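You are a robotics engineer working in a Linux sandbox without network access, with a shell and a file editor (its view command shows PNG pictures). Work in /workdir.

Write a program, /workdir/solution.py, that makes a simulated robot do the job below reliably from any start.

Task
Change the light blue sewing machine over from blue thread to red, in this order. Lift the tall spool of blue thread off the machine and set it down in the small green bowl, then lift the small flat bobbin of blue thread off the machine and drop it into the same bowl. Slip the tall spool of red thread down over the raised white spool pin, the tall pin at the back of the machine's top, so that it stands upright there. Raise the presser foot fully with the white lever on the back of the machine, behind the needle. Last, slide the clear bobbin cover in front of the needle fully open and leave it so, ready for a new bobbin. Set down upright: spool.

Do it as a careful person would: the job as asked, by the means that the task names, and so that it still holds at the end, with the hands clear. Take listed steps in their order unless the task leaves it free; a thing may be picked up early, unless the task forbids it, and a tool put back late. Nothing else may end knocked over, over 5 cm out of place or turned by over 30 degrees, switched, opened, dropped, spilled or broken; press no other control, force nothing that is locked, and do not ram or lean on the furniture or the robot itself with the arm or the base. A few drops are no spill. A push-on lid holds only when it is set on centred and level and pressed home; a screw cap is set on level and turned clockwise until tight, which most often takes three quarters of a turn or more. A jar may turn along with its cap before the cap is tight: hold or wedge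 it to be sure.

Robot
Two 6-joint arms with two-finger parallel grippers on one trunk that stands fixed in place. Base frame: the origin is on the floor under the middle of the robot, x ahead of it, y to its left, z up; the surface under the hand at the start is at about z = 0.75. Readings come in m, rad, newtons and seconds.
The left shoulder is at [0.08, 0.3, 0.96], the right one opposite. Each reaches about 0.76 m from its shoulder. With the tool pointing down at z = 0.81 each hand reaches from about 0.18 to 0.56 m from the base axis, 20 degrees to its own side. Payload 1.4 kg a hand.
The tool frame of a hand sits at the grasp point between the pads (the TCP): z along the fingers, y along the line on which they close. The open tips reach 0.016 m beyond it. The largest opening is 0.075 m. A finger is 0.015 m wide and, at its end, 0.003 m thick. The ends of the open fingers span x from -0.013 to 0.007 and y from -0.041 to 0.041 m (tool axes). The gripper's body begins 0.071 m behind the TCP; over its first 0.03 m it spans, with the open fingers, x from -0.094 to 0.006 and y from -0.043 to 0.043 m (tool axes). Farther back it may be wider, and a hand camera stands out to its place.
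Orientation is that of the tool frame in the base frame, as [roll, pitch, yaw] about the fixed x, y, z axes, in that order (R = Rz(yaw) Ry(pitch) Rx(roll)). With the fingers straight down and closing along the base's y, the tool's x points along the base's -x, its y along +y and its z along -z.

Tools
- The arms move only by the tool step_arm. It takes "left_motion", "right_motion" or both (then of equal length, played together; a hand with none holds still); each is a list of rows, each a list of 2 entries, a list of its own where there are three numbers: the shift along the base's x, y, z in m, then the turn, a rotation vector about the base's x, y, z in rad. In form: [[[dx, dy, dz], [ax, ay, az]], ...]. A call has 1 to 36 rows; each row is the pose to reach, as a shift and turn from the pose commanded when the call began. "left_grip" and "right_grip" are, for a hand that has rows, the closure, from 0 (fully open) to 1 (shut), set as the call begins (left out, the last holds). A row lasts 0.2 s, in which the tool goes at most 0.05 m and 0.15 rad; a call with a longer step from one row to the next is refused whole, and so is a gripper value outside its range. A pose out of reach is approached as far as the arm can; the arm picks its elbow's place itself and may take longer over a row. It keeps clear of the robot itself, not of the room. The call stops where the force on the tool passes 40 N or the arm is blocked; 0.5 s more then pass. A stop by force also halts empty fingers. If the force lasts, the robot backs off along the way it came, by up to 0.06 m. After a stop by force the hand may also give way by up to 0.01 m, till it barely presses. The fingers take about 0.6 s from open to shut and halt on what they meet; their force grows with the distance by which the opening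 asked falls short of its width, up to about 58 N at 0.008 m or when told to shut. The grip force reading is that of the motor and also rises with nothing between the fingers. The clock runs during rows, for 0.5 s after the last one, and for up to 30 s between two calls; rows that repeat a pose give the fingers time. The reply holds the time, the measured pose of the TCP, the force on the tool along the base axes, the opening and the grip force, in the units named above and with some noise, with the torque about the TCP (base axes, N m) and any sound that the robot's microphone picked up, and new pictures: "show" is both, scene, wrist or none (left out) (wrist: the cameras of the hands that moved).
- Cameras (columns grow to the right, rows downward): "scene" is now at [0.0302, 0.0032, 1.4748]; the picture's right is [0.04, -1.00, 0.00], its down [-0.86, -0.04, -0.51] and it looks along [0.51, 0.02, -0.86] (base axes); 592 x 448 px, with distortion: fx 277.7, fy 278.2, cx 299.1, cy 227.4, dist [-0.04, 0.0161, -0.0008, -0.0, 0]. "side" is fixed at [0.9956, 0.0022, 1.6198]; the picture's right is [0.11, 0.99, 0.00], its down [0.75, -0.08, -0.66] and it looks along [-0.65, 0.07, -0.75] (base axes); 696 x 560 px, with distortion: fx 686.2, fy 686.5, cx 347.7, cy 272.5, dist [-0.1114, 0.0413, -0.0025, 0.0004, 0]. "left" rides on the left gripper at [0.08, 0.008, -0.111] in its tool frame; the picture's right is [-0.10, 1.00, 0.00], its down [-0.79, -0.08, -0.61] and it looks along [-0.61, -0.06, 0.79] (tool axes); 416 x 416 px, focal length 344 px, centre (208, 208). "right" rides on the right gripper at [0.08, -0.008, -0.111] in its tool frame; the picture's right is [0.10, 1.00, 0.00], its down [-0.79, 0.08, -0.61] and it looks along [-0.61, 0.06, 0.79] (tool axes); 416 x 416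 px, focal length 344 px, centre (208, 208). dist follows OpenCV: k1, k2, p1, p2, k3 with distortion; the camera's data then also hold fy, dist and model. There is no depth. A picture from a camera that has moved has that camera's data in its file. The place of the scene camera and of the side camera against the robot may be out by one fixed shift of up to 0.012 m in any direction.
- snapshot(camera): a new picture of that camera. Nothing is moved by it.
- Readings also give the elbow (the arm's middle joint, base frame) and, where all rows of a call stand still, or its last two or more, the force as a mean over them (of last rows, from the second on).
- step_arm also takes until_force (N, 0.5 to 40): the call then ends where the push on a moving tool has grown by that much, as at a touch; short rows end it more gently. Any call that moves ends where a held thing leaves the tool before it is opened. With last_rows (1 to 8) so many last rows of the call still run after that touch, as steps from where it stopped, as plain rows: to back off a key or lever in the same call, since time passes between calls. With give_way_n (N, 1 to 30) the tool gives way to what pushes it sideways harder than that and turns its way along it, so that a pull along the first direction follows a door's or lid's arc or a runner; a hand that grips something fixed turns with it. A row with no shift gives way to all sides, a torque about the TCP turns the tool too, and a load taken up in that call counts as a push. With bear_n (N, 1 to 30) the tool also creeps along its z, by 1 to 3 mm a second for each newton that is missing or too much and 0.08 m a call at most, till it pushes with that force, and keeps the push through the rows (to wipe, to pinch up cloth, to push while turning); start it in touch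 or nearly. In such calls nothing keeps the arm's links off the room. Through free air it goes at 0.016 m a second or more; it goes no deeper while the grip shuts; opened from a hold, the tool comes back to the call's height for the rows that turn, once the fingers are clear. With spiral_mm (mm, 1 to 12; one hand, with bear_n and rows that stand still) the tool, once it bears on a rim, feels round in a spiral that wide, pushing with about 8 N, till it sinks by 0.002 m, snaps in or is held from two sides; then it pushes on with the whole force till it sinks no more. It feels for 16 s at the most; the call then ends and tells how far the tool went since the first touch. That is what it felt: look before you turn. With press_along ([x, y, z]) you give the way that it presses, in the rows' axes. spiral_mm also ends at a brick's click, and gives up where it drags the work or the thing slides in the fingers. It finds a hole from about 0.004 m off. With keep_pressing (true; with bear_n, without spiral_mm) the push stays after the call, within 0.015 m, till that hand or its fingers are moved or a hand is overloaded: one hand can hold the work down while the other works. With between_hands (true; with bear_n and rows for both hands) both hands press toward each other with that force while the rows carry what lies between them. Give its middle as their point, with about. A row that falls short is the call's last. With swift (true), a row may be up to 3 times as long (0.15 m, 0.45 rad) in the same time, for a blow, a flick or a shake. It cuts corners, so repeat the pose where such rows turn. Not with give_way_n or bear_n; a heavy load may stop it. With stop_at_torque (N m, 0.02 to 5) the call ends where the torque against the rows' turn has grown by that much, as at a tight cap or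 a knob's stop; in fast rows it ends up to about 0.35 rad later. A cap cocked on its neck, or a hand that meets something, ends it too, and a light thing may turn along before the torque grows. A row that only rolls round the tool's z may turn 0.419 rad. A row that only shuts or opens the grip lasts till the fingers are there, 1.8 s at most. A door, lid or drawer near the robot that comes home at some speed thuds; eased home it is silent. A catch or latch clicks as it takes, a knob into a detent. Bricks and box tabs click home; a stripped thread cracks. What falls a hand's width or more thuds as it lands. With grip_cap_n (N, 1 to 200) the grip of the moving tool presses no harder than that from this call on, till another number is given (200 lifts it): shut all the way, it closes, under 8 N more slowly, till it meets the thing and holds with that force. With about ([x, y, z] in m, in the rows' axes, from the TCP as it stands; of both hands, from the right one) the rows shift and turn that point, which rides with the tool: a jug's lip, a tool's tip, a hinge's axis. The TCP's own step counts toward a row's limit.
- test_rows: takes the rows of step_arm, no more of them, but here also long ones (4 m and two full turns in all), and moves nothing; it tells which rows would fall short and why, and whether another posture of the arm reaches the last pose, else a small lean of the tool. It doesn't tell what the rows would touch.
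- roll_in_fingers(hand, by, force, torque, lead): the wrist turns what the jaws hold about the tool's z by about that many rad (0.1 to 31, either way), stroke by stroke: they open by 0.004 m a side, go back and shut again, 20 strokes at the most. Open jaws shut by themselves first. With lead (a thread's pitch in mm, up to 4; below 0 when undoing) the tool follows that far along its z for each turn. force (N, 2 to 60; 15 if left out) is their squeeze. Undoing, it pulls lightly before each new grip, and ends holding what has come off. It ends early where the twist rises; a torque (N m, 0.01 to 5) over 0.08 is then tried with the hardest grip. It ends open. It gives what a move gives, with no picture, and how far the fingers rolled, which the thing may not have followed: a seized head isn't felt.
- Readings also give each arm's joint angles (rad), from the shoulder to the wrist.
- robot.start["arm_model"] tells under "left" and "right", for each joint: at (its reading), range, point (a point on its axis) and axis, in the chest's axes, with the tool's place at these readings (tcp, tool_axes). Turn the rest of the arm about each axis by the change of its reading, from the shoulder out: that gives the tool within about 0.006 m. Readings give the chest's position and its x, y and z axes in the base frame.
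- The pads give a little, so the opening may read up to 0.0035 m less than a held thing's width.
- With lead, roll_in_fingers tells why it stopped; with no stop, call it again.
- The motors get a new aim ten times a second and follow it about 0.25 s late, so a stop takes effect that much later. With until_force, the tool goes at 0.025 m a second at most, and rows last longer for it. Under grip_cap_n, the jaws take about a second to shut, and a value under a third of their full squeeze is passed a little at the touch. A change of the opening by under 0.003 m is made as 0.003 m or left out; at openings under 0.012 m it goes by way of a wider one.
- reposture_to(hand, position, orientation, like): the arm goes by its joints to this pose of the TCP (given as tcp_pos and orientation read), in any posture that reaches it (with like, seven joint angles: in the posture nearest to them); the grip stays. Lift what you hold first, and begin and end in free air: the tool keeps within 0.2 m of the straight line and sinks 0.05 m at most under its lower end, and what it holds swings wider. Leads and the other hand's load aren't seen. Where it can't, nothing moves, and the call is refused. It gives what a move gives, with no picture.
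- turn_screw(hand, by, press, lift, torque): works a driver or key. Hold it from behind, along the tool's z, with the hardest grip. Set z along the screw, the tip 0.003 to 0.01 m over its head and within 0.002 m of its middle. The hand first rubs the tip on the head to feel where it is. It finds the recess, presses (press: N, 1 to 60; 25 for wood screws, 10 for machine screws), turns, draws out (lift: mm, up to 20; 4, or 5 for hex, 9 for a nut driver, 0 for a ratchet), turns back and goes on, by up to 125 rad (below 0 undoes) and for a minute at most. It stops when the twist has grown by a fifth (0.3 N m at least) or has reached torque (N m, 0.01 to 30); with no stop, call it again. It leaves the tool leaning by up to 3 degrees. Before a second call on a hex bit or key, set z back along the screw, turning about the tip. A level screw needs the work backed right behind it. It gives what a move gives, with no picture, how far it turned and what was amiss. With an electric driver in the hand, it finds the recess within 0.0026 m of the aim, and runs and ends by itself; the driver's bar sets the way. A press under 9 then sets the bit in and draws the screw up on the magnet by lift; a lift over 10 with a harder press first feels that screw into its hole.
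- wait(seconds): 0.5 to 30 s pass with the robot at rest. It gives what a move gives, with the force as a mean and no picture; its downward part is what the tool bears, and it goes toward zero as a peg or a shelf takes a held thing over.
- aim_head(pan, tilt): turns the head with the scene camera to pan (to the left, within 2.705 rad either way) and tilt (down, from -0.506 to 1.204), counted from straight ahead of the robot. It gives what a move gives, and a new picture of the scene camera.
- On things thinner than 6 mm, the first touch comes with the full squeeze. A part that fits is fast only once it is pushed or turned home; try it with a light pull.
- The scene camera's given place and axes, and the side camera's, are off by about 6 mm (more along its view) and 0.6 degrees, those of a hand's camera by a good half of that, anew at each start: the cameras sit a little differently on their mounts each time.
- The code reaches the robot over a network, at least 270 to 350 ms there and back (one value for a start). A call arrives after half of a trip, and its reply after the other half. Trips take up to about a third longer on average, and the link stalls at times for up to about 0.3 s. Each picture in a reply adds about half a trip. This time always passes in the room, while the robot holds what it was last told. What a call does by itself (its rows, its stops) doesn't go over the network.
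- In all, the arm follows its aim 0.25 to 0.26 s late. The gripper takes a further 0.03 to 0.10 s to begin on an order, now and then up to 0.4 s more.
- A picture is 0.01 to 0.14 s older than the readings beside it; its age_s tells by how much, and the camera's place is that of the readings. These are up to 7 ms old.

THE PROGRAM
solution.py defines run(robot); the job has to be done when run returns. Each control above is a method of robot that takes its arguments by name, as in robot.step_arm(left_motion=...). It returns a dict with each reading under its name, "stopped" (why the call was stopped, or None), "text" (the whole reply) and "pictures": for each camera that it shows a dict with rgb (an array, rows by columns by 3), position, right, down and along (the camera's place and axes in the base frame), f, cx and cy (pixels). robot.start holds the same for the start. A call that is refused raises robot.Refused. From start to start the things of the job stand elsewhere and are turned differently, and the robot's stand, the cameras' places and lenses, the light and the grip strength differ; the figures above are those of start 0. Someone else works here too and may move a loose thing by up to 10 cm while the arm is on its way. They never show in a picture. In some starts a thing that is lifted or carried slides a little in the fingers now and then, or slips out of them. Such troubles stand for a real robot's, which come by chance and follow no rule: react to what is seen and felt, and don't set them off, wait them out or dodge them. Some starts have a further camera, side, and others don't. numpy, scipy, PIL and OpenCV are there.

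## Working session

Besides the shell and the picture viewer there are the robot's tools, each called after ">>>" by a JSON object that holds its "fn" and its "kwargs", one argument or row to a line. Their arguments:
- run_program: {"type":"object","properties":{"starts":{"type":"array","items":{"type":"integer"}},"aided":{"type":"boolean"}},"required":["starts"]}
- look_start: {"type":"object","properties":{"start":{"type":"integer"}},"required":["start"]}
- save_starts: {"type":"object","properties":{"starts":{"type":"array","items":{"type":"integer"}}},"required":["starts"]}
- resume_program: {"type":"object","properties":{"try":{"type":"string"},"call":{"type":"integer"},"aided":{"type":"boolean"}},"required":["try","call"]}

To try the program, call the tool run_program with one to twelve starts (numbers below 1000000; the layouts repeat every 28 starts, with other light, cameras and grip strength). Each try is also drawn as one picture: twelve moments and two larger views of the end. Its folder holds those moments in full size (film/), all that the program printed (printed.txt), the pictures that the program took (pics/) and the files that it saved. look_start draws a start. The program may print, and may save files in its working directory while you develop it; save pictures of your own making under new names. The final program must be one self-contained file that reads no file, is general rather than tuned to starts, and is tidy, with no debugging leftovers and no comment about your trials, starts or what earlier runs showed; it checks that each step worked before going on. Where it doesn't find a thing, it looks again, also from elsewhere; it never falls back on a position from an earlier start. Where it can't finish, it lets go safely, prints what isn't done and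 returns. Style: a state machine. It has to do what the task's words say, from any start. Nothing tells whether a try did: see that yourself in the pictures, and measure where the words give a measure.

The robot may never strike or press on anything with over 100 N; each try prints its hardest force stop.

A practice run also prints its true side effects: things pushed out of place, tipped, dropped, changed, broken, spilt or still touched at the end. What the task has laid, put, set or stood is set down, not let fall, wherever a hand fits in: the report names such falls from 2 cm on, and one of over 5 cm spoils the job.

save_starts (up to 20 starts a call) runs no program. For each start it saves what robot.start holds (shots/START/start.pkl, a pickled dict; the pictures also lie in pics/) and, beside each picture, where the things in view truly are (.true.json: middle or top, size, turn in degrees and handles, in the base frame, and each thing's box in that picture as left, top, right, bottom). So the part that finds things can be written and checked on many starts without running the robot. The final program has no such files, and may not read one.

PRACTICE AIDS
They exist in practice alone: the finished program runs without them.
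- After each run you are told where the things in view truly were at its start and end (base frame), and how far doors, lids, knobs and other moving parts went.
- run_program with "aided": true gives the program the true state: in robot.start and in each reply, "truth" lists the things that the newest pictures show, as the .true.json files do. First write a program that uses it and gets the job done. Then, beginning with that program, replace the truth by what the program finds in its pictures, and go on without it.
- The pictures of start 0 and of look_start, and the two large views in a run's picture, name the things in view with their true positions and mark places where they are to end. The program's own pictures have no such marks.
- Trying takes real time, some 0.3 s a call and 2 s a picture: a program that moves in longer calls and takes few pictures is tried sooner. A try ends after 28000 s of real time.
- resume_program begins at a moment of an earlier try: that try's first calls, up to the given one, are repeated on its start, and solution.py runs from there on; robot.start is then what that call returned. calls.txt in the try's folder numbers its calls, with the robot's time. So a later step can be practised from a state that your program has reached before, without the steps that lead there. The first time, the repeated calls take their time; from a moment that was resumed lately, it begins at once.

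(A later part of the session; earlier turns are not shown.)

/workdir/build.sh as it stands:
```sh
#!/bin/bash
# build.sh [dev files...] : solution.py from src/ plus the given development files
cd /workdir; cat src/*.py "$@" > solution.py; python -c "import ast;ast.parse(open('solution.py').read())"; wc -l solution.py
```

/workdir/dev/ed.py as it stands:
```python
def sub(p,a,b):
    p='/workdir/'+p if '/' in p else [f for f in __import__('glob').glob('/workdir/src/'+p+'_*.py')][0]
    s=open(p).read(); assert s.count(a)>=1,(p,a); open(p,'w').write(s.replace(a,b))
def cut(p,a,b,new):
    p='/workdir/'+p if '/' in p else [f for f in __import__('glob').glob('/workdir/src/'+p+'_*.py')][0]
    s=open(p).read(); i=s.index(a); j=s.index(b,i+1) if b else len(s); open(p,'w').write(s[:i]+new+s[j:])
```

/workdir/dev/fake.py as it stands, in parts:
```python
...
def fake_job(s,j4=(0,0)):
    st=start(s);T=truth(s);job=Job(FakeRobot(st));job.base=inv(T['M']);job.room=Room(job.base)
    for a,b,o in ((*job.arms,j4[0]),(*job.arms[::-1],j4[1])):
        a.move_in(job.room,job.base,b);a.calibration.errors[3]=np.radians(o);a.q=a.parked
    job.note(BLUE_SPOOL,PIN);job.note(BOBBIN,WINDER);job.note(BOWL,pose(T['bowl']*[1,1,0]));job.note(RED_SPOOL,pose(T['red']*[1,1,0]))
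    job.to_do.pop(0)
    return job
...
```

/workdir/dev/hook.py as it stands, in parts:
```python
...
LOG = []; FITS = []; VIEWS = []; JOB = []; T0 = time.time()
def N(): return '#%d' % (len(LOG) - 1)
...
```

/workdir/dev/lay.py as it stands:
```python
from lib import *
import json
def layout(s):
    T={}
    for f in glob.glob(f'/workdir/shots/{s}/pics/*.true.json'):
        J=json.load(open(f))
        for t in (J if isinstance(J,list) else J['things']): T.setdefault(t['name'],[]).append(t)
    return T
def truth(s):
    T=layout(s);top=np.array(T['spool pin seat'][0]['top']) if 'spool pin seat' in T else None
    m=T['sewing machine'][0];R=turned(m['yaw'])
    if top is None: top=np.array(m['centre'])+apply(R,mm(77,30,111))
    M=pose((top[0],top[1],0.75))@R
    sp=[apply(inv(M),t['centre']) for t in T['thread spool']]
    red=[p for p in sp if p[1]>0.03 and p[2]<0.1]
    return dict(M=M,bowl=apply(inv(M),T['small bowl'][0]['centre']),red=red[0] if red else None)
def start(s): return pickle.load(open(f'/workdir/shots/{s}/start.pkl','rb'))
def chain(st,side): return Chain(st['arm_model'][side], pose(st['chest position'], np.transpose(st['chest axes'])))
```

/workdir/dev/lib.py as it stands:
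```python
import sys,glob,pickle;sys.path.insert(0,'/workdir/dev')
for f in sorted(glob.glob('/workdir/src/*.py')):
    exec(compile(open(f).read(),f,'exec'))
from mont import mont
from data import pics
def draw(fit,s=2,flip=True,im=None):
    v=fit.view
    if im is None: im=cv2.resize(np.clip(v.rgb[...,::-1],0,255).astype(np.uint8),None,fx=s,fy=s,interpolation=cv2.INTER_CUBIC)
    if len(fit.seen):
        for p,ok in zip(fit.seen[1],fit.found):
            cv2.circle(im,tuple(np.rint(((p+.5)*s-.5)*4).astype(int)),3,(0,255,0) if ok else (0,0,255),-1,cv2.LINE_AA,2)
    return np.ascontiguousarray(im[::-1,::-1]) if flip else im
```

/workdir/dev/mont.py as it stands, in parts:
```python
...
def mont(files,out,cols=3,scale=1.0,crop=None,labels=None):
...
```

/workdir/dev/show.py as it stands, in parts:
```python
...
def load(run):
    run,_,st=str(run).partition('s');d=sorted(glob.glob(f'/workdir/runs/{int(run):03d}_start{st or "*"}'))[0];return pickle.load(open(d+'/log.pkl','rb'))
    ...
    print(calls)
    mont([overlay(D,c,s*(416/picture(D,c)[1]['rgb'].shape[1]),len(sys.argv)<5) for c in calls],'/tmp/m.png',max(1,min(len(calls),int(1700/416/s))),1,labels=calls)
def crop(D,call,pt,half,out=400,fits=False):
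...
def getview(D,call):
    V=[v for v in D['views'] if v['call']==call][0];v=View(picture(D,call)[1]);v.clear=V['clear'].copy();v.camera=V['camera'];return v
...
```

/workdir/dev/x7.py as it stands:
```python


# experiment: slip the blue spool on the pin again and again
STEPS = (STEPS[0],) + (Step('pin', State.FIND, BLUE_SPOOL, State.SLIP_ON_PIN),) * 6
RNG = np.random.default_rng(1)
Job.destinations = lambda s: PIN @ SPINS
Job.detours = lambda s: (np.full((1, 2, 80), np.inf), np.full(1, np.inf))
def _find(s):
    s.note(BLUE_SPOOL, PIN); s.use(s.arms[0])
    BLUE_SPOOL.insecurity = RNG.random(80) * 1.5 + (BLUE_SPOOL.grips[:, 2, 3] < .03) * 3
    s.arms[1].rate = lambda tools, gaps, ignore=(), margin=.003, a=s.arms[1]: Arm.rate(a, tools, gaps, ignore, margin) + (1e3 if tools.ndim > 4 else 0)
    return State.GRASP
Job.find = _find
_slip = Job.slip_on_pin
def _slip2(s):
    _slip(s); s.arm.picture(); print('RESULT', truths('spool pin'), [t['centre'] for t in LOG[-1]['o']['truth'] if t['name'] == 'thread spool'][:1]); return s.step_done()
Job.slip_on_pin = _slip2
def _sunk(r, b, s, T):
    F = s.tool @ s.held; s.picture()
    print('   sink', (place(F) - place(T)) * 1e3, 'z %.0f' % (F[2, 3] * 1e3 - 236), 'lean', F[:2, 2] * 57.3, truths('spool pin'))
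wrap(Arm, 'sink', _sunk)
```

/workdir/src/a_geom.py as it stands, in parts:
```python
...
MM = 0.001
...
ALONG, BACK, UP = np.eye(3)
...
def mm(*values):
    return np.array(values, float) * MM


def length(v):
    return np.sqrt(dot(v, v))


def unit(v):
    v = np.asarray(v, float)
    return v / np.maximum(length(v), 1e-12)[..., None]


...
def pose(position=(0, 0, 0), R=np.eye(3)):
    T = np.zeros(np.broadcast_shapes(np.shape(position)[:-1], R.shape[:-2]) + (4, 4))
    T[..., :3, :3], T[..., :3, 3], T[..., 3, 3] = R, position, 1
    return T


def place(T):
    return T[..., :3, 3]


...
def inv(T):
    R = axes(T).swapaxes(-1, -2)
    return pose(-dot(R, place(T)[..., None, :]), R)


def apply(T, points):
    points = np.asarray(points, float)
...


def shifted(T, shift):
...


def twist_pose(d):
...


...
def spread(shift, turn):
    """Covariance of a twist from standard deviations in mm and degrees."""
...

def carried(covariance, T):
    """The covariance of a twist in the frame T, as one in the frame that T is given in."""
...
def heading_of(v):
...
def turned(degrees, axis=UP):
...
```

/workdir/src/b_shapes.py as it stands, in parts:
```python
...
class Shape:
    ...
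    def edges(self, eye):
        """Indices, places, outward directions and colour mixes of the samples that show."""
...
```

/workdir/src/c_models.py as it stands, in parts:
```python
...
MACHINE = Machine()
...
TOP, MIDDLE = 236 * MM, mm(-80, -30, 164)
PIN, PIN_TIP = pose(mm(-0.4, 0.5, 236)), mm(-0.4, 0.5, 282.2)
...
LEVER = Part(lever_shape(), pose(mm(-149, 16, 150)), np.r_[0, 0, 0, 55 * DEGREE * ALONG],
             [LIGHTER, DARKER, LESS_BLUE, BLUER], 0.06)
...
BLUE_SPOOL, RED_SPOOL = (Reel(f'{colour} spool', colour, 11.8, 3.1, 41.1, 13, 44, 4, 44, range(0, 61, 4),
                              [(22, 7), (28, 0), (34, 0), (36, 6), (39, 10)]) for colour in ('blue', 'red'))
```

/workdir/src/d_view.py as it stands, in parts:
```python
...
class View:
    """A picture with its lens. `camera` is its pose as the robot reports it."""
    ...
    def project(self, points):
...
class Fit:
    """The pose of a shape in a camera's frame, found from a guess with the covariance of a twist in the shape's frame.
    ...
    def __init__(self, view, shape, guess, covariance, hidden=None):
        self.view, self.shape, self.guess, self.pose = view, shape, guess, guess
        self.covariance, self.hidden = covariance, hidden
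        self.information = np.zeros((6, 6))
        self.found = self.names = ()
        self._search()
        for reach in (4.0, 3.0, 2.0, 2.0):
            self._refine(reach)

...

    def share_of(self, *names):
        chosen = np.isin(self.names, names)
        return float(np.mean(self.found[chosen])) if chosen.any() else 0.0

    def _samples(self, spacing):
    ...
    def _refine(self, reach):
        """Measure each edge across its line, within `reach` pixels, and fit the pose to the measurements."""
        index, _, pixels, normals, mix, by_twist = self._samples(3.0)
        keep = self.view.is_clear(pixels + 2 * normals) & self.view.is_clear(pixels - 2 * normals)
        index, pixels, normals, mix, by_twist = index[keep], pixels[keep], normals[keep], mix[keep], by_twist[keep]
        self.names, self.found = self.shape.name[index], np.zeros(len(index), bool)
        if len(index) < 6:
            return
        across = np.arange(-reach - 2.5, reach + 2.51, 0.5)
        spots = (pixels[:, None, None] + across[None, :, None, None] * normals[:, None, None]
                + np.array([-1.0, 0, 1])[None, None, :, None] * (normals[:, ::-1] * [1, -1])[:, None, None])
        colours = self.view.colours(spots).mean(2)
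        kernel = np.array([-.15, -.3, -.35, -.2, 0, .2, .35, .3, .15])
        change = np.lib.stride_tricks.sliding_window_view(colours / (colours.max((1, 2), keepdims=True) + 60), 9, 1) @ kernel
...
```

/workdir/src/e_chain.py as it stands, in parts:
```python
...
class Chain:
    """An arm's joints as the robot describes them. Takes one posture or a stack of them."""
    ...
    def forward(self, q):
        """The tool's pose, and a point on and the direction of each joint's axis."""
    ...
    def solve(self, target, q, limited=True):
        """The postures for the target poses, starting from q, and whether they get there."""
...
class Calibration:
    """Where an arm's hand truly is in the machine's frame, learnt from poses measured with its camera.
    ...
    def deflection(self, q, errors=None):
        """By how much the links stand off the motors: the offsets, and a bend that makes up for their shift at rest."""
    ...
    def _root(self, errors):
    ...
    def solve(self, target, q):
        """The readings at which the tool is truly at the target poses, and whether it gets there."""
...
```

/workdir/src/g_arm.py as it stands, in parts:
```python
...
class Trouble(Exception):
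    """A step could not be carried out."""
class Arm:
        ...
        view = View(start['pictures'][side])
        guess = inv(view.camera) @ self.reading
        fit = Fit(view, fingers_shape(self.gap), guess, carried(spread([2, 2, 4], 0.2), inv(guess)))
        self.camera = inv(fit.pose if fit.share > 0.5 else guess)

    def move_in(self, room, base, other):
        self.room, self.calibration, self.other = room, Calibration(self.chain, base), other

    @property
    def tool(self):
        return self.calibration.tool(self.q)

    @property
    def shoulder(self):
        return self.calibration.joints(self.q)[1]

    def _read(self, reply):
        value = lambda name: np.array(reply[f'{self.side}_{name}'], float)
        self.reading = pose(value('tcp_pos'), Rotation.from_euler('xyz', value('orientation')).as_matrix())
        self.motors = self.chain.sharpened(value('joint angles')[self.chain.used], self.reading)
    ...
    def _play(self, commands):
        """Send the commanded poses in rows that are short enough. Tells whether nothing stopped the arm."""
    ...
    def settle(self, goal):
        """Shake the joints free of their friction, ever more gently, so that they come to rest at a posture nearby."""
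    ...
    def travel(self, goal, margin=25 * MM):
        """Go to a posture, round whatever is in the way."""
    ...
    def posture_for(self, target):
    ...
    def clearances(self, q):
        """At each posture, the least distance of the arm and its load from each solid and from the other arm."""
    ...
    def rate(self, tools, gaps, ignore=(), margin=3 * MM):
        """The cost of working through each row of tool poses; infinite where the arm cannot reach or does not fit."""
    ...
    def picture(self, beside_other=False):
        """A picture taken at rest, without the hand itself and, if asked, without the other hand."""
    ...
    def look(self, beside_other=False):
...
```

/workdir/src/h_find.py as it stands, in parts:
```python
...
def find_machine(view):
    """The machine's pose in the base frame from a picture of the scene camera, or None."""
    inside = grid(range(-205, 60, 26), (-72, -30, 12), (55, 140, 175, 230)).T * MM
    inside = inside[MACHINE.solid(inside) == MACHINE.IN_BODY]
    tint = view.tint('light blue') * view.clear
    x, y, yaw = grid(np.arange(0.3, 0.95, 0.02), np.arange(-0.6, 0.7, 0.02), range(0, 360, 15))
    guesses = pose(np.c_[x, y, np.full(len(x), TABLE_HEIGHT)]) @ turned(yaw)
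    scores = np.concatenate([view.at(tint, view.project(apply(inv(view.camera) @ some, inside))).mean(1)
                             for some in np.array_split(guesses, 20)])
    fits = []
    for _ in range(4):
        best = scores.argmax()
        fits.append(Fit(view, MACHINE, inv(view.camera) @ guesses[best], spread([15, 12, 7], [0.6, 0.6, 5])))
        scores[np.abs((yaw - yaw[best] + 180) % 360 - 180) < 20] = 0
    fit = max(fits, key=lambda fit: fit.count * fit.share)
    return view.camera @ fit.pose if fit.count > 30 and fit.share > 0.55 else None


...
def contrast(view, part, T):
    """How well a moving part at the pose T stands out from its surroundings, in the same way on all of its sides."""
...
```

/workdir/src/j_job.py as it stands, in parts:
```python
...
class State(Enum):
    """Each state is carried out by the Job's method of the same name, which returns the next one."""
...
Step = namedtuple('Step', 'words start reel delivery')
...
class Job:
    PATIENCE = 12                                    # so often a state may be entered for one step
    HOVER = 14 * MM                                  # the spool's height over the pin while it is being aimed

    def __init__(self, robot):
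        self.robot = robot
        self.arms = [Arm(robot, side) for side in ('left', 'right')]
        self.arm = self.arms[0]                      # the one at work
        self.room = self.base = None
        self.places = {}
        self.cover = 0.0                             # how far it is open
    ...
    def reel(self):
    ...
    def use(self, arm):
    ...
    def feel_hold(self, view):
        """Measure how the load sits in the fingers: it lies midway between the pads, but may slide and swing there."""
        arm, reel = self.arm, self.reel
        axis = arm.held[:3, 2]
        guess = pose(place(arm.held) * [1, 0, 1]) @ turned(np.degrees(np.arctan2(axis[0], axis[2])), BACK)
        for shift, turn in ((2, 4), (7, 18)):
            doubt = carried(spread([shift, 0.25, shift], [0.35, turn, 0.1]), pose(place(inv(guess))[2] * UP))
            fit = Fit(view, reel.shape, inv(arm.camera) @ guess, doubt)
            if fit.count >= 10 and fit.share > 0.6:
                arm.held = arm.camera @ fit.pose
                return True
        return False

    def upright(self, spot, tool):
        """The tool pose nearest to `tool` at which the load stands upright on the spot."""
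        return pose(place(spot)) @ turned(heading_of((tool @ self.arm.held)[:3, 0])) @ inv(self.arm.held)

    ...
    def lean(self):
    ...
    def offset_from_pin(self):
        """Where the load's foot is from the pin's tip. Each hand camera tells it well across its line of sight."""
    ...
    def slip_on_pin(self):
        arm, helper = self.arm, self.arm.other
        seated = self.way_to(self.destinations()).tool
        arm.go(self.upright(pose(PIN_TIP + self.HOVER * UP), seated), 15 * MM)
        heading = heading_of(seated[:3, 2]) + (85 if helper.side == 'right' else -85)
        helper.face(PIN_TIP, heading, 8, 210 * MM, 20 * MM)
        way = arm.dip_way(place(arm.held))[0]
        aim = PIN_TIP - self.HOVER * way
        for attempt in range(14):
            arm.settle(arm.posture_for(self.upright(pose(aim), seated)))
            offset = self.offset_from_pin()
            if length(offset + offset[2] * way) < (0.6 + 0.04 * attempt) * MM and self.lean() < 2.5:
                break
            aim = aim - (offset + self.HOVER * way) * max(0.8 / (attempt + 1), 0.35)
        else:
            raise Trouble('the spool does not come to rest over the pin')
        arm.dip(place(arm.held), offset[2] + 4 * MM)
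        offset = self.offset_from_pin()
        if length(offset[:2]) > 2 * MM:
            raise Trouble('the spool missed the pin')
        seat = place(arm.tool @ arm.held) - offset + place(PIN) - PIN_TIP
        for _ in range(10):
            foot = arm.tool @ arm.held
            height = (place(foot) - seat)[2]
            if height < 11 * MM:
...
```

```bash
cd /workdir/dev; cat > /tmp/t.py <<'E'
from ed import *
cut('j','''        for shift, turn in ((2, 4), (7, 18)):''','''    def upright(''','''        doubts = [carried(spread([shift, 0.25, shift], [0.35, turn, 0.1]), pose(place(inv(guess))[2] * UP))
                  for shift, turn in ((2, 4), (4, 9), (7, 18))]
        fit = max((Fit(view, reel.shape, inv(arm.camera) @ guess, doubt) for doubt in doubts), key=lambda fit: fit.merit)
        good = fit.count >= 10 and fit.share > 0.6
        arm.held = arm.camera @ fit.pose if good else arm.held
        return good

''')
sub('d','''    def share_of(self, *names):
        chosen = np.isin(self.names, names)
        return float(np.mean(self.found[chosen])) if chosen.any() else 0.0
''','''    @property
    def merit(self):
        return self.count * self.share
''')
sub('h','key=lambda fit: fit.count * fit.share','key=lambda fit: fit.merit')
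sub('d','self.found = self.names = ()','self.found = ()')
sub('d','self.names, self.found = self.shape.name[index], np.zeros(len(index), bool)','self.found = np.zeros(len(index), bool)')
cut('j','''        aim = PIN_TIP - self.HOVER * way''','''        else:
            raise Trouble('the spool does not come to rest''','''        aim = self.upright(pose(PIN_TIP - self.HOVER * way), seated)
        for attempt in range(16):
            arm.settle(arm.posture_for(aim))
            offset = self.offset_from_pin()
            miss = offset + offset[2] * way
            if length(miss) < (0.55 + 0.03 * attempt) * MM and self.lean() < 2.5:
                break
            better = -max(0.9 / (attempt + 1), 0.35) * miss + 0.3 * (offset[2] - self.HOVER) * way
            aim = self.upright(shifted(aim @ arm.held, better), aim)
''')
sub('j','HOVER = 14 * MM','HOVER = 16 * MM')
E
python < /tmp/t.py; grep -n "share_of\|\.names" ../src/*.py hook.py; cd ..; ./build.sh dev/hook.py dev/x7.py; cd dev; cat > /tmp/t.py <<'E'
from fake import *
for s in range(28):
    row=[]
    for j4 in (0,-2,-4,-7):
        job=fake_job(s,(j4,j4));arm=job.arms[0];foot=job.places[RED_SPOOL]
        w=unit((place(foot)-arm.shoulder)*[1,1,0]);h=heading_of(w)
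        if length(place(foot)-arm.shoulder)<.68: break
        g=RED_SPOOL.grips[4::5]
        d=np.arange(-70,41,4)
        tools=pose(place(foot)+np.outer(d*MM,w))[:,None,None]@turned(h+np.array([-10,0,10]))[:,None]@g
        job.room.solids={'table':job.room.solids['table']}
        c=arm.rate(tools[...,None,:,:],[.044],(),2.5*MM)
        ok=np.isfinite(c).any((1,2)); k=np.flatnonzero(ok)[-1]
        row.append('%4d p%d'%(d[k],4*np.unravel_index(c[k].argmin(),c[k].shape)[1]))
    if row: print(s,place(foot)[:2]*1e3,'%.3f'%length(place(foot)-arm.shoulder),row)
E
python < /tmp/t.py
```

```text
1986 solution.py
2 [ 63. 145.] 0.693 ['  38 p28', '  38 p28', '  26 p28', '   2 p28']
3 [24. 54.] 0.711 ['  30 p28', '  22 p28', '  10 p28', ' -10 p28']
5 [ 36. 106.] 0.699 ['  38 p28', '  34 p28', '  22 p28', '  -2 p28']
6 [19. 82.] 0.694 ['  38 p28', '  38 p28', '  30 p28', '   6 p28']
9 [41. 51.] 0.705 ['  38 p28', '  30 p28', '  18 p28', '  -6 p28']
10 [ 63. 147.] 0.692 ['  38 p28', '  38 p28', '  26 p28', '   2 p28']
11 [ 67. 147.] 0.711 ['  30 p28', '  22 p28', '  10 p28', ' -18 p28']
14 [ 39. 126.] 0.709 ['  30 p28', '  22 p28', '  10 p28', ' -18 p28']
16 [ 60. 138.] 0.708 ['  34 p28', '  26 p28', '  10 p28', ' -14 p28']
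17 [43. 65.] 0.684 ['  38 p32', '  38 p28', '  38 p28', '  14 p28']
19 [ 62. 120.] 0.732 ['   6 p28', '  -2 p28', ' -14 p28', ' -42 p28']
20 [41. 79.] 0.738 ['   2 p28', '  -6 p28', ' -22 p28', ' -46 p28']
21 [ 18. 102.] 0.685 ['  38 p32', '  38 p28', '  38 p28', '  14 p28']
22 [29. 68.] 0.688 ['  38 p32', '  38 p28', '  34 p28', '  10 p28']
23 [ 35. 117.] 0.721 ['  18 p28', '  10 p28', '  -2 p28', ' -26 p28']
25 [ 29. 104.] 0.693 ['  38 p28', '  38 p28', '  30 p28', '   6 p28']
26 [ 23. 107.] 0.687 ['  38 p28', '  38 p28', '  34 p28', '  10 p28']
27 [53. 71.] 0.736 ['   2 p28', '  -6 p28', ' -18 p28', ' -42 p28']
```

```bash
cd /workdir/dev; cat > /tmp/t.py <<'E'
from fake import *
job=fake_job(26,(0,0));arm=job.arms[0];ch=arm.chain
print(ch.straight_elbow,ch.rest,np.round(ch.low,2).tolist(),np.round(ch.high,2).tolist())
view=View(job.robot.start['pictures']['left'])
rng=np.random.default_rng(0);best=[]
for i in range(4000):
    q=np.array([rng.uniform(-.5,.5),rng.uniform(.8,1.9),.6,rng.uniform(-1.2,1.5),rng.uniform(.3,2.8),rng.uniform(-2,2)])
    Q=q+np.outer([-.35,0,.6],[0,-.5,1,-.5,0,0])
    C=arm.calibration.tool(Q)@arm.camera
    p=apply(inv(C),MIDDLE)
    if (np.abs(p[:,:2]/p[:,2:]).max()>.35) or p[:,2].min()<.25 or (Q<ch.low-[0,0,1,0,0,0]).any() or (Q>ch.high).any(): continue
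    c=arm.clearances(Q).min()
    if c>.07: best.append((abs(q[0]),q,c,p[1]))
for b in sorted(best,key=lambda b:b[0])[:8]: print(np.round(b[1],2).tolist(),b[2]*1e3,b[3]*1e3,place(ch.forward(b[1])[0])*1e3)
E
python < /tmp/t.py
```

```text
0.2404748886138357 [ 0.   0.5  1.6  1.1  1.6 -0. ] [-2.53, -1.49, 0.54, -1.49, 0.08, -2.01] [2.97, 2.01, 3.0, 1.49, 3.06, 2.01]
[0.03, 1.1, 0.6, 0.72, 0.79, -1.8] 100.0 [-31.1 118.9 441.9] [717.1 192.2 945.2]
[-0.03, 0.97, 0.6, 1.17, 0.42, -1.46] 100.0 [ -82.2 -134.1  400.6] [613.7 185.2 999.6]
[-0.04, 1.46, 0.6, -1.05, 0.42, -0.91] 89.2509958416365 [-136.1   99.3  444.8] [752.3 188.6 995.9]
[0.04, 1.24, 0.6, -0.46, 0.36, -1.95] 100.0 [ -2.3 126.7 442.5] [ 739.6  129.2 1086.2]
[0.05, 0.96, 0.6, 1.07, 1.03, -1.92] 100.0 [ 31.8 113.7 454.7] [667.1 217.9 974. ]
[-0.07, 1.39, 0.6, -0.41, 0.39, -1.37] 95.40860388133343 [-70.7 121.3 484.3] [772.5 213.8 948.6]
[0.11, 1.24, 0.6, 0.35, 0.55, -1.9] 99.307975807709 [ -2.8  84.3 387.7] [733.2 108.  937.3]
[-0.12, 0.92, 0.6, 1.16, 0.98, -1.64] 100.0 [-78.7 132.8 533.7] [641.2 313.  980.6]
```

```bash
cd /workdir; cat > dev/x8.py <<'E'


# experiment: what the arm truly does near full extension
STEPS = (STEPS[0], Step('x', State.FIND, None, None))
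def _find(s):
    arm = s.arms[0]; s.use(arm)
    q0 = np.array([0.03, 1.1, 0.6, 0.72, 0.79, -1.8]); d = np.array([0, -.5, 1, -.5, 0, 0])
    arm.travel(q0 + .7 * d); arm.look()
    print('START', N())
    for e in (1.15, 1.0, .9, .8, .72, .65, .58, .52, .46, .41, .36, .32, .28, .24):
        T = arm.chain.forward(np.linspace(arm.q, q0 + (e - .6) * d, 5)[1:])[0]
        arm._play(T); s.robot.wait(seconds=5); v = arm.picture()
        print(N(), e, arm.motors * 57.3, LOG[-1]['o']['left_contact_force'])
        VIEWS.append(dict(call=len(LOG) - 1, side='left', camera=v.camera, tool=arm.tool, q=arm.q, clear=v.clear.copy(), mount=arm.camera, errors=arm.calibration.errors))
    for k in range(2):
        arm._play(shifted(arm.command, [[.012, 0, 0]] * 3)); s.robot.wait(seconds=5); v = arm.picture()
        print(N(), 'beyond', arm.motors * 57.3, LOG[-1]['o']['left_contact_force'])
        VIEWS.append(dict(call=len(LOG) - 1, side='left', camera=v.camera, tool=arm.tool, q=arm.q, clear=v.clear.copy(), mount=arm.camera, errors=arm.calibration.errors))
    raise SystemError
Job.find = _find
E
./build.sh dev/hook.py dev/x8.py
```

```text
1985 solution.py
```

>>> {"fn": "run_program", "kwargs": {
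  "starts": [26],
  "aided": true
}}

```text
start 26: the program ran to its end; ended at 212 s after 78 calls; force stops 0; side effects: none; picture: runs/026_start26/film.png
truly, at the start (base frame, m): thread spool middle [0.65, -0.083, 1.008], turned 0.0 degrees; small bowl middle [0.316, -0.128, 0.773], turned -114.0 degrees; wound bobbin middle [0.67, -0.106, 0.996], turned 0.0 degrees; thread spool middle [0.673, 0.024, 0.772], turned 31.0 degrees; spool pin seat top [0.65, -0.083, 0.986], turned 0.0 degrees; presser foot lever middle [0.501, -0.041, 0.885], turned to -0.0 degrees (shut 0.0, open 55.0); bobbin cover middle [0.503, -0.141, 0.816], slid to 0.0 (shut 0.0, open 0.034); wound bobbin middle [0.535, -0.28, 0.756], turned 0.0 degrees; empty bobbin middle [0.545, -0.4, 0.756], turned 0.0 degrees; stitch dial middle [0.574, -0.17, 0.947], turned to 40.0 degrees (shut 0.0, open 280.0); presser foot middle [0.5, -0.088, 0.843], slid to -0.0 (shut 0.0, open 0.008); sewing machine middle [0.573, -0.113, 0.875], turned 0.0 degrees; dotted cotton patch middle [0.602, -0.536, 0.751], its own corners [[0.539, -0.624, 0.751], [0.667, -0.618, 0.751], [0.662, -0.451, 0.751], [0.535, -0.458, 0.752]], 100% lying open; power switch middle [0.713, -0.141, 0.853], slid to -0.0 (shut 0.0, open 0.01); thread spool middle [0.725, -0.39, 0.772], turned 0.0 degrees; pedal plug middle [0.718, -0.135, 0.809], turned 90.0 degrees
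truly, at the end (base frame, m): thread spool middle [0.65, -0.083, 1.008], turned 0.0 degrees; small bowl middle [0.316, -0.128, 0.773], turned -114.0 degrees; wound bobbin middle [0.67, -0.106, 0.996], turned 0.0 degrees; thread spool middle [0.673, 0.024, 0.772], turned 31.0 degrees; spool pin seat top [0.65, -0.083, 0.986], turned 0.0 degrees; presser foot lever middle [0.501, -0.041, 0.885], turned to -0.0 degrees (shut 0.0, open 55.0); bobbin cover middle [0.503, -0.141, 0.816], slid to 0.0 (shut 0.0, open 0.034); tension dial middle [0.517, -0.154, 0.954], turned to 80.0 degrees (shut 0.0, open 160.0); winder spindle middle [0.67, -0.106, 0.995], turned to -0.0 degrees (shut 0.0, open 360.0); handwheel middle [0.72, -0.113, 0.94], turned to -0.0 degrees (shut 0.0, open 360.0); power plug middle [0.72, -0.093, 0.802], turned 90.0 degrees; sewing machine middle [0.573, -0.113, 0.875], turned 0.0 degrees; stitch dial middle [0.574, -0.17, 0.947], turned to 40.0 degrees (shut 0.0, open 280.0); presser foot middle [0.5, -0.088, 0.843], slid to -0.0 (shut 0.0, open 0.008); needle bar middle [0.502, -0.101, 0.873], slid to 0.0003 (shut 0.0, open 0.022); power switch middle [0.713, -0.141, 0.853], slid to -0.0 (shut 0.0, open 0.01)
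truly, parts that move: presser foot lever turns from 0 (shut) to 55 (open) degrees: -0 at the start, -0 to -0 on the way, -0 at the end; bobbin cover slides from 0 (shut) to 34 (open) mm: 0 at the start, 0 to 0 on the way, 0 at the end; stitch dial turns from 0 (shut) to 280 (open) degrees: 40 at the start, 40 to 40 on the way, 40 at the end; presser foot slides from 0 (shut) to 8 (open) mm: -0 at the start, -0 to -0 on the way, -0 at the end; power switch slides from 0 (shut) to 10 (open) mm: -0 at the start, -0 to -0 on the way, -0 at the end; handwheel turns from 0 (shut) to 360 (open) degrees: -0 at the start, -0 to -0 on the way, -0 at the end; tension dial turns from 0 (shut) to 160 (open) degrees: 80 at the start, 80 to 80 on the way, 80 at the end; reverse lever slides from 0 (shut) to 12 (open) mm: -0 at the start, -0 to -0 on the way, -0 at the end
   66.2   28.5   45.1   45.1 -103.3] [8.3, 0.3, 0.1]
#54 0.52 [   1.7   67.6   26.1   46.    45.1 -103.2] [7.6, -0.4, 0.7]
#57 0.46 [   1.7   70.6   20.7   49.1   45.1 -103.3] [6.0, -0.5, -0.9]
#60 0.41 [   1.7   70.    18.2   49.3   45.2 -103.2] [-5.4, -0.2, 0.7]
#63 0.36 [   1.7   70.9   21.1   48.2   45.1 -103.1] [7.2, -0.1, -1.5]
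#66 0.32 [   1.7   71.1   16.3   50.5   45.1 -103.2] [-3.3, 1.1, 0.8]
#69 0.28 [   1.7   72.2   18.3   50.    44.9 -103.2] [4.9, -1.0, -1.5]
#72 0.24 [   1.7   70.7   17.4   49.2   45.  -103.1] [-4.1, 1.1, 1.5]
#75 beyond [   1.7   70.8   17.2   49.3   45.  -103.1] [-3.8, 0.3, 1.1]
#78 beyond [   1.7   72.8   17.3   50.    45.  -103.1] [3.5, 0.0, -1.4]
DEV STOP
```

```bash
cd /workdir/dev; grep offsets ../runs/026_start26/out.txt; cat > /tmp/t.py <<'E'
from show import *
np.set_printoptions(linewidth=200, suppress=True, precision=1)
D=load(26);st=D['log'][0]['o']
ch=Chain(st['arm_model']['left'], pose(st['chest position'], np.transpose(st['chest axes'])))
cal=Calibration(ch,D['base'])
Vs=[V for V in D['views'] if V['side']=='left'][4:]
corr=np.zeros(6)
for V in Vs:
    cal.errors=V['errors'];v=getview(D,V['call']);q=V['q']
    best=None
    # scan the elbow deflection
    for e in np.arange(-.1,1.,.04):
        dq=cal.errors[:6]+e*np.array([0,-.5,1,-.5,0,0])
        C=cal._root(cal.errors)@ch.forward(q+dq)[0]@twist_pose(cal.errors[12:])@V['mount']
        if best is not None and 0: continue
        f=Fit(v,MACHINE,inv(C),carried(spread(8,1.5),C)) if abs((e/.04)%4)<.01 or 1 else None
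        if best is None or f.merit>best.merit: best=f
        if f.share>.85: break
    T=inv(V['mount']@best.pose)
    links=ch.solve(inv(cal._root(cal.errors))@T@inv(twist_pose(cal.errors[12:])),q+cal.errors[:6]+[0,-.2,.4,-.2,0,0],limited=False)[0]
    w=apply(T,mm(0,0,-185))
    print(V['call'],'%.2f'%best.share,'q3 %.1f'%np.degrees(q[2]),'true-q',np.degrees(links-q),'model',np.degrees(cal.deflection(q)),'true3 %.1f'%np.degrees(links[2]),'x %.1f'%(T[0,3]*1e3))
E
timeout 550 python < /tmp/t.py
```

```text
  offsets right [-0.3  0.6  0.4 -1.8 -0.3  3.3]
  offsets left [ 0.3  0.1  0.  -6.9  0.  -0.4]
30 0.86 q3 74.1 true-q [  0.2  -6.5  10.7 -10.5  -0.2  -0.4] model [  0.2  -6.9  11.2 -10.7   0.   -0.5] true3 84.7 x -5.3
33 0.83 q3 65.1 true-q [  0.2  -8.1  14.  -12.7   0.1   0.2] model [  0.2  -7.6  12.8 -11.6   0.   -0.5] true3 79.1 x 9.6
36 0.87 q3 56.5 true-q [  0.3  -8.6  15.  -12.8  -0.   -0.3] model [  0.2  -8.7  15.1 -12.8   0.   -0.5] true3 71.5 x 25.1
39 0.88 q3 50.2 true-q [  0.2  -9.4  16.9 -13.9  -0.2  -0.4] model [  0.2  -9.8  17.4 -14.    0.   -0.5] true3 67.1 x 33.9
42 0.88 q3 44.0 true-q [  0.3 -11.3  20.8 -16.   -0.1  -0.3] model [  0.2 -11.3  20.5 -15.5  -0.   -0.5] true3 64.8 x 38.7
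45 0.88 q3 38.8 true-q [  0.3 -13.2  24.7 -18.1  -0.   -0.2] model [  0.2 -13.   23.9 -17.2  -0.   -0.6] true3 63.5 x 40.8
48 0.87 q3 33.9 true-q [  0.3 -14.9  28.1 -19.5  -0.1  -0.4] model [  0.2 -15.1  28.3 -19.4  -0.   -0.6] true3 62.0 x 42.7
51 0.86 q3 28.5 true-q [  0.2 -19.2  37.2 -24.4  -0.2  -0.2] model [  0.2 -18.4  35.2 -22.7  -0.1  -0.8] true3 65.7 x 37.0
54 0.86 q3 26.1 true-q [  0.2 -21.6  42.1 -26.8  -0.1  -0.3] model [  0.2 -20.1  38.6 -24.3  -0.1  -0.9] true3 68.2 x 32.8
57 0.84 q3 20.7 true-q [  0.3 -28.6  56.  -33.9   0.3  -0.2] model [  0.1 -22.4  43.2 -26.   -0.2  -1.3] true3 76.7 x 14.2
60 0.86 q3 18.2 true-q [  0.3 -26.3  51.3 -31.   -0.3  -0.8] model [  0.1 -19.8  37.5 -22.6  -0.3  -1.5] true3 69.5 x 30.6
63 0.84 q3 21.1 true-q [  0.3 -28.3  55.3 -33.5   0.3  -0.1] model [  0.1 -22.6  43.6 -26.3  -0.2  -1.2] true3 76.4 x 16.5
66 0.88 q3 16.3 true-q [  0.3 -16.7  31.5 -21.    0.2  -0.5] model [  0.  -14.2  25.9 -16.2  -0.4  -1.8] true3 47.8 x 66.0
69 0.82 q3 18.3 true-q [  0.3 -29.2  57.1 -33.9   0.2  -0.6] model [  0.  -20.1  38.4 -23.1  -0.3  -1.6] true3 75.4 x 16.2
72 0.87 q3 17.4 true-q [  0.3 -22.9  44.7 -27.8  -0.3  -0.7] model [  0.  -18.   33.8 -20.5  -0.4  -1.7] true3 62.1 x 45.8
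75 0.87 q3 17.2 true-q [  0.3 -22.6  44.  -27.3  -0.5  -0.9] model [  0.  -17.4  32.5 -19.8  -0.4  -1.7] true3 61.2 x 47.1
78 0.83 q3 17.3 true-q [  0.3 -28.1  54.8 -32.7   0.1  -0.7] model [  0.  -17.8  33.6 -20.4  -0.4  -1.7] true3 72.1 x 24.4
```

```bash
cd /workdir/dev; grep -n "opening\|RAISE_FOOT\|OPEN_COVER" -B1 ../runs/024_start19/out.txt | grep -v "^--" | cut -c1-170 | head -40; grep -h "opening" ../runs/02[34]_*/out.txt | cut -c1-110 | sort | uniq -c | sort -rn | head -20
```

```text
208-Done: slip the red spool over the spool pin.
209:== RAISE_FOOT #199 t=786
219-  #213 l look 269 0.89 ok moved [0.  1.  0.1 0.  0.  0.1] at [-240.5   91.6  176.4] h-25 p28
220:    opening 0.7333333333333333 [('presser foot lever', 55.0), ('bobbin cover', 0.0)]
221:RAISE_FOOT: the presser foot is not fully up
222-== RECOVER #213 t=831
223:== RAISE_FOOT #213 t=831
232-  #227 l look 272 0.87 ok moved [-0.3 -0.3  0.1 -0.  -0.  -0. ] at [-240.3   91.5  178.4] h-25 p28
233:    opening 0.7333333333333333 [('presser foot lever', 55.0), ('bobbin cover', 0.0)]
234:RAISE_FOOT: the presser foot is not fully up
235-== RECOVER #227 t=873
236:== RAISE_FOOT #227 t=873
245-  #241 l look 274 0.90 ok moved [-0.  -0.1  0.  -0.  -0.  -0. ] at [-239.5   91.5  176.1] h-24 p28
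246:    opening None [('presser foot lever', 55.0), ('bobbin cover', 0.0)]
247-  #244 l look 342 0.87 ok moved [ 0.3  0.1  0.1  0.  -0.   0. ] at [-209.2  119.6  194.1] h-49 p38
248:    opening 1.0333333333333332 [('presser foot lever', 55.0), ('bobbin cover', 0.0)]
249-Done: raise the presser foot.
250:== OPEN_COVER #244 t=920
257-  #261 r look 209 0.85 ok moved [0.3 0.7 0.  0.2 0.  0.1] at [-203.2 -181.5  124.5] h51 p51
258:    opening 1.0 [('presser foot lever', 54.9), ('bobbin cover', 0.034)]
      6     opening 1.0333333333333332 [('presser foot lever', 55.0), ('bobbin cover', 0.0)]
      5     opening None [('presser foot lever', 55.0), ('bobbin cover', 0.0)]
      5     opening 1.0 [('presser foot lever', 54.9), ('bobbin cover', 0.034)]
      2     opening 1.0333333333333332 [('presser foot lever', 54.9), ('bobbin cover', 0.034)]
      2     opening 0.7333333333333333 [('presser foot lever', 55.0), ('bobbin cover', 0.0)]
      1     opening None [(22, 0.59), (19, 0.49), (14, 0.38), (19, 0.47), (19, 0.44)] [('presser foot lever', 54.9), (
      1     opening None [(19, 0.47), (17, 0.41), (4, 0.09), (22, 0.49), (23, 0.5)] [('presser foot lever', 54.9), ('b
      1     opening None [(15, 0.45), (15, 0.44), (16, 0.5), (11, 0.35), (17, 0.55)] [('presser foot lever', 54.9), ('
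      1     opening None [(14, 0.47), (14, 0.47), (4, 0.13), (15, 0.48), (17, 0.53)] [('presser foot lever', 54.9), ('
      1     opening 1.2204134507923776 [(27, 0.66), (19, 0.44), (19, 0.44), (4, 0.09), (40, 0.82)] [('presser foot lev
      1     opening 1.0274581945400187 [(27, 0.66), (19, 0.49), (17, 0.41), (25, 0.57), (29, 0.72)] [('presser foot le
      1     opening 1.0097418231509896 [(11, 0.42), (5, 0.19), (10, 0.33), (23, 0.82), (22, 0.81)] [('presser foot lev
      1     opening 1.009062618179181 [(18, 0.58), (14, 0.41), (18, 0.58), (13, 0.45), (29, 1.0)] [('presser foot leve
      1     opening 1.0 [('presser foot lever', 55.0), ('bobbin cover', 0.0)]
      1     opening 0.9976141829690146 [(9, 0.2), (5, 0.13), (6, 0.19), (27, 0.77), (28, 0.82)] [('presser foot lever'
      1     opening 0.9972836083719936 [(3, 0.07), (2, 0.05), (10, 0.3), (25, 0.76), (26, 0.76)] [('presser foot lever
      1     opening 0.9967455202429111 [(5, 0.12), (5, 0.12), (10, 0.29), (27, 0.73), (27, 0.75)] [('presser foot leve
      1     opening 0.9954483549969646 [(8, 0.19), (4, 0.1), (2, 0.05), (26, 0.79), (28, 0.82)] [('presser foot lever'
      1     opening 0.9925073787397762 [(8, 0.19), (1, 0.03), (3, 0.09), (17, 0.52), (31, 0.82)] [('presser foot lever
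      1     opening 0.9632534110099854 [(28, 0.7), (20, 0.49), (20, 0.49), (32, 0.76), (24, 0.52)] [('presser foot lev
```

```bash
cd /workdir/dev; cat > /tmp/t.py <<'E'
from show import *
import re
ims=[];lab=[]
for d in sorted(glob.glob('/workdir/runs/02[34]_*')):
    run=re.sub(r'.*/0(\d+)_start','\\1s',d);L=open(d+'/out.txt').read().split('\n');on=False;calls=[]
    for i,l in enumerate(L):
        if l.startswith('=='): on='RAISE_FOOT' in l
        if on and 'opening' in l: calls.append(int(re.search(r'#(\d+)',L[i-1]).group(1)))
    if not calls: continue
    D=load(run)
    for c in calls[:1]+calls[1:][-1:]:
        ims.append(crop(D,c,apply(LEVER.shut,mm(0,25,0)),40,270));lab.append('%s #%d'%(run,c))
mont(ims,'/tmp/m.png',6,1,labels=lab)
E
python < /tmp/t.py
```

```text
(no output)
```

View /tmp/m.png

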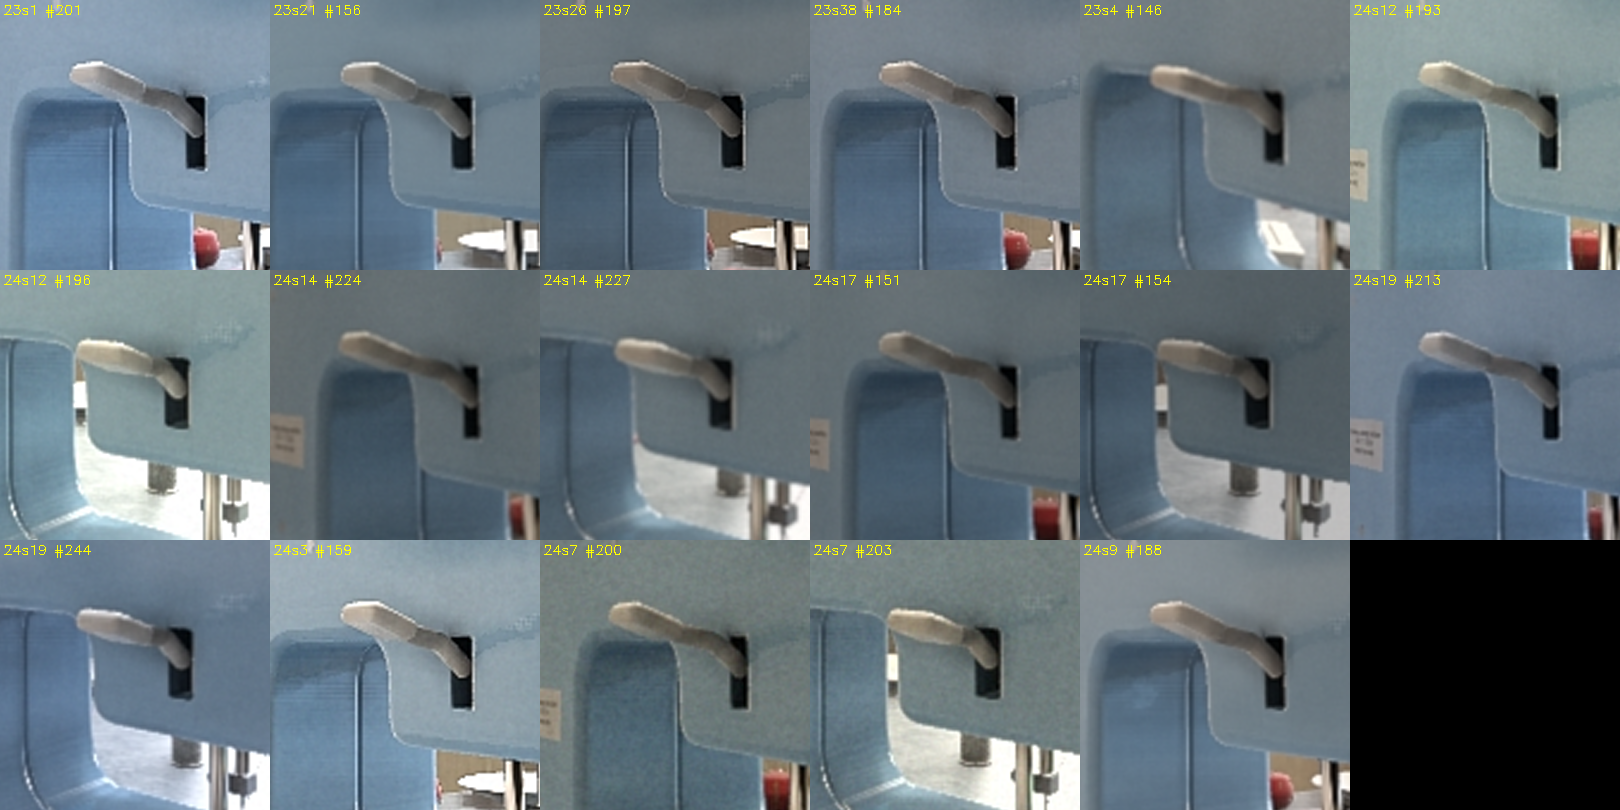

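```bash
cd /workdir/dev; cat > /tmp/t.py <<'E'
from show import *
np.set_printoptions(linewidth=200, suppress=True, precision=0)
ims=[]
for run,c in (('24s19',213),('24s19',244),('24s14',224),('24s3',159),('23s4',146),('24s12',196)):
    D=load(run);v=getview(D,c);pt=apply(LEVER.shut,mm(0,25,0));half=28;out=520
    im=crop(D,c,pt,half,out)
    u=v.project(apply(inv(v.camera),pt));h=half*MM/length(apply(inv(v.camera),pt))*344
    T=inv(v.camera)@LEVER.shut@twist_pose(LEVER.travel)
    for px in v.project(apply(T,LEVER.shape.edges(place(inv(T)))[1])): cv2.circle(im,tuple(np.rint((u+h-px)*out/2/h).astype(int)),2,(0,0,255),-1)
    ims.append(im)
    print(run,np.array([contrast(v,LEVER,LEVER.shut@twist_pose(s*LEVER.travel)) for s in np.linspace(0,1.1,34)])*100)
mont(ims,'/tmp/m.png',3,1)
E
python < /tmp/t.py
```

```text
24s19 [ 1.  0. -0. -0. -0.  3.  2.  2.  2.  2.  3.  4.  5.  5.  4.  3.  3.  1.  1.  1.  4. 10. 12. 11. 11.  9.  5. -2.  1.  2.  3.  3.  5.  4.]
24s19 [ 5.  5.  3.  1. -0. -1.  0. -1. -1. -1. -1. -1.  1.  1. -1.  1.  0.  0.  1.  1.  1.  1.  1.  2.  3.  3.  2.  2.  6.  7. 14. 15. 10.  8.]
24s14 [ 1.  0. -0. -0. -0.  3.  3.  2.  2.  2.  2.  3.  3.  3.  4.  3.  3.  2.  2.  1.  3.  6. 11. 11. 11. 10.  7.  2.  2.  7.  9. 10.  9.  7.]
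24s3 [ 0.  0.  0.  1.  2.  1.  1.  0.  1.  1. -0.  1.  1.  1.  1.  1.  1.  2.  2.  2.  1.  1.  1.  2.  5.  5.  2. -0.  5. 10. 13. 16. 16. 13.]
23s4 [ 2.  2.  1.  0. -0. -0.  0.  1.  1.  1.  1.  0.  1.  1.  1.  1.  0.  1.  1.  0.  0.  0.  1.  2.  2.  2.  2.  3.  6.  8.  8.  8.  7.  5.]
24s12 [ 4.  5.  2.  0.  1.  1.  0. -0.  0. -1. -1.  1.  1.  1.  0.  2.  2.  2.  2.  2.  4.  4.  4.  2. -1.  2.  5.  1.  4.  8. 14. 14. 11.  7.]
```

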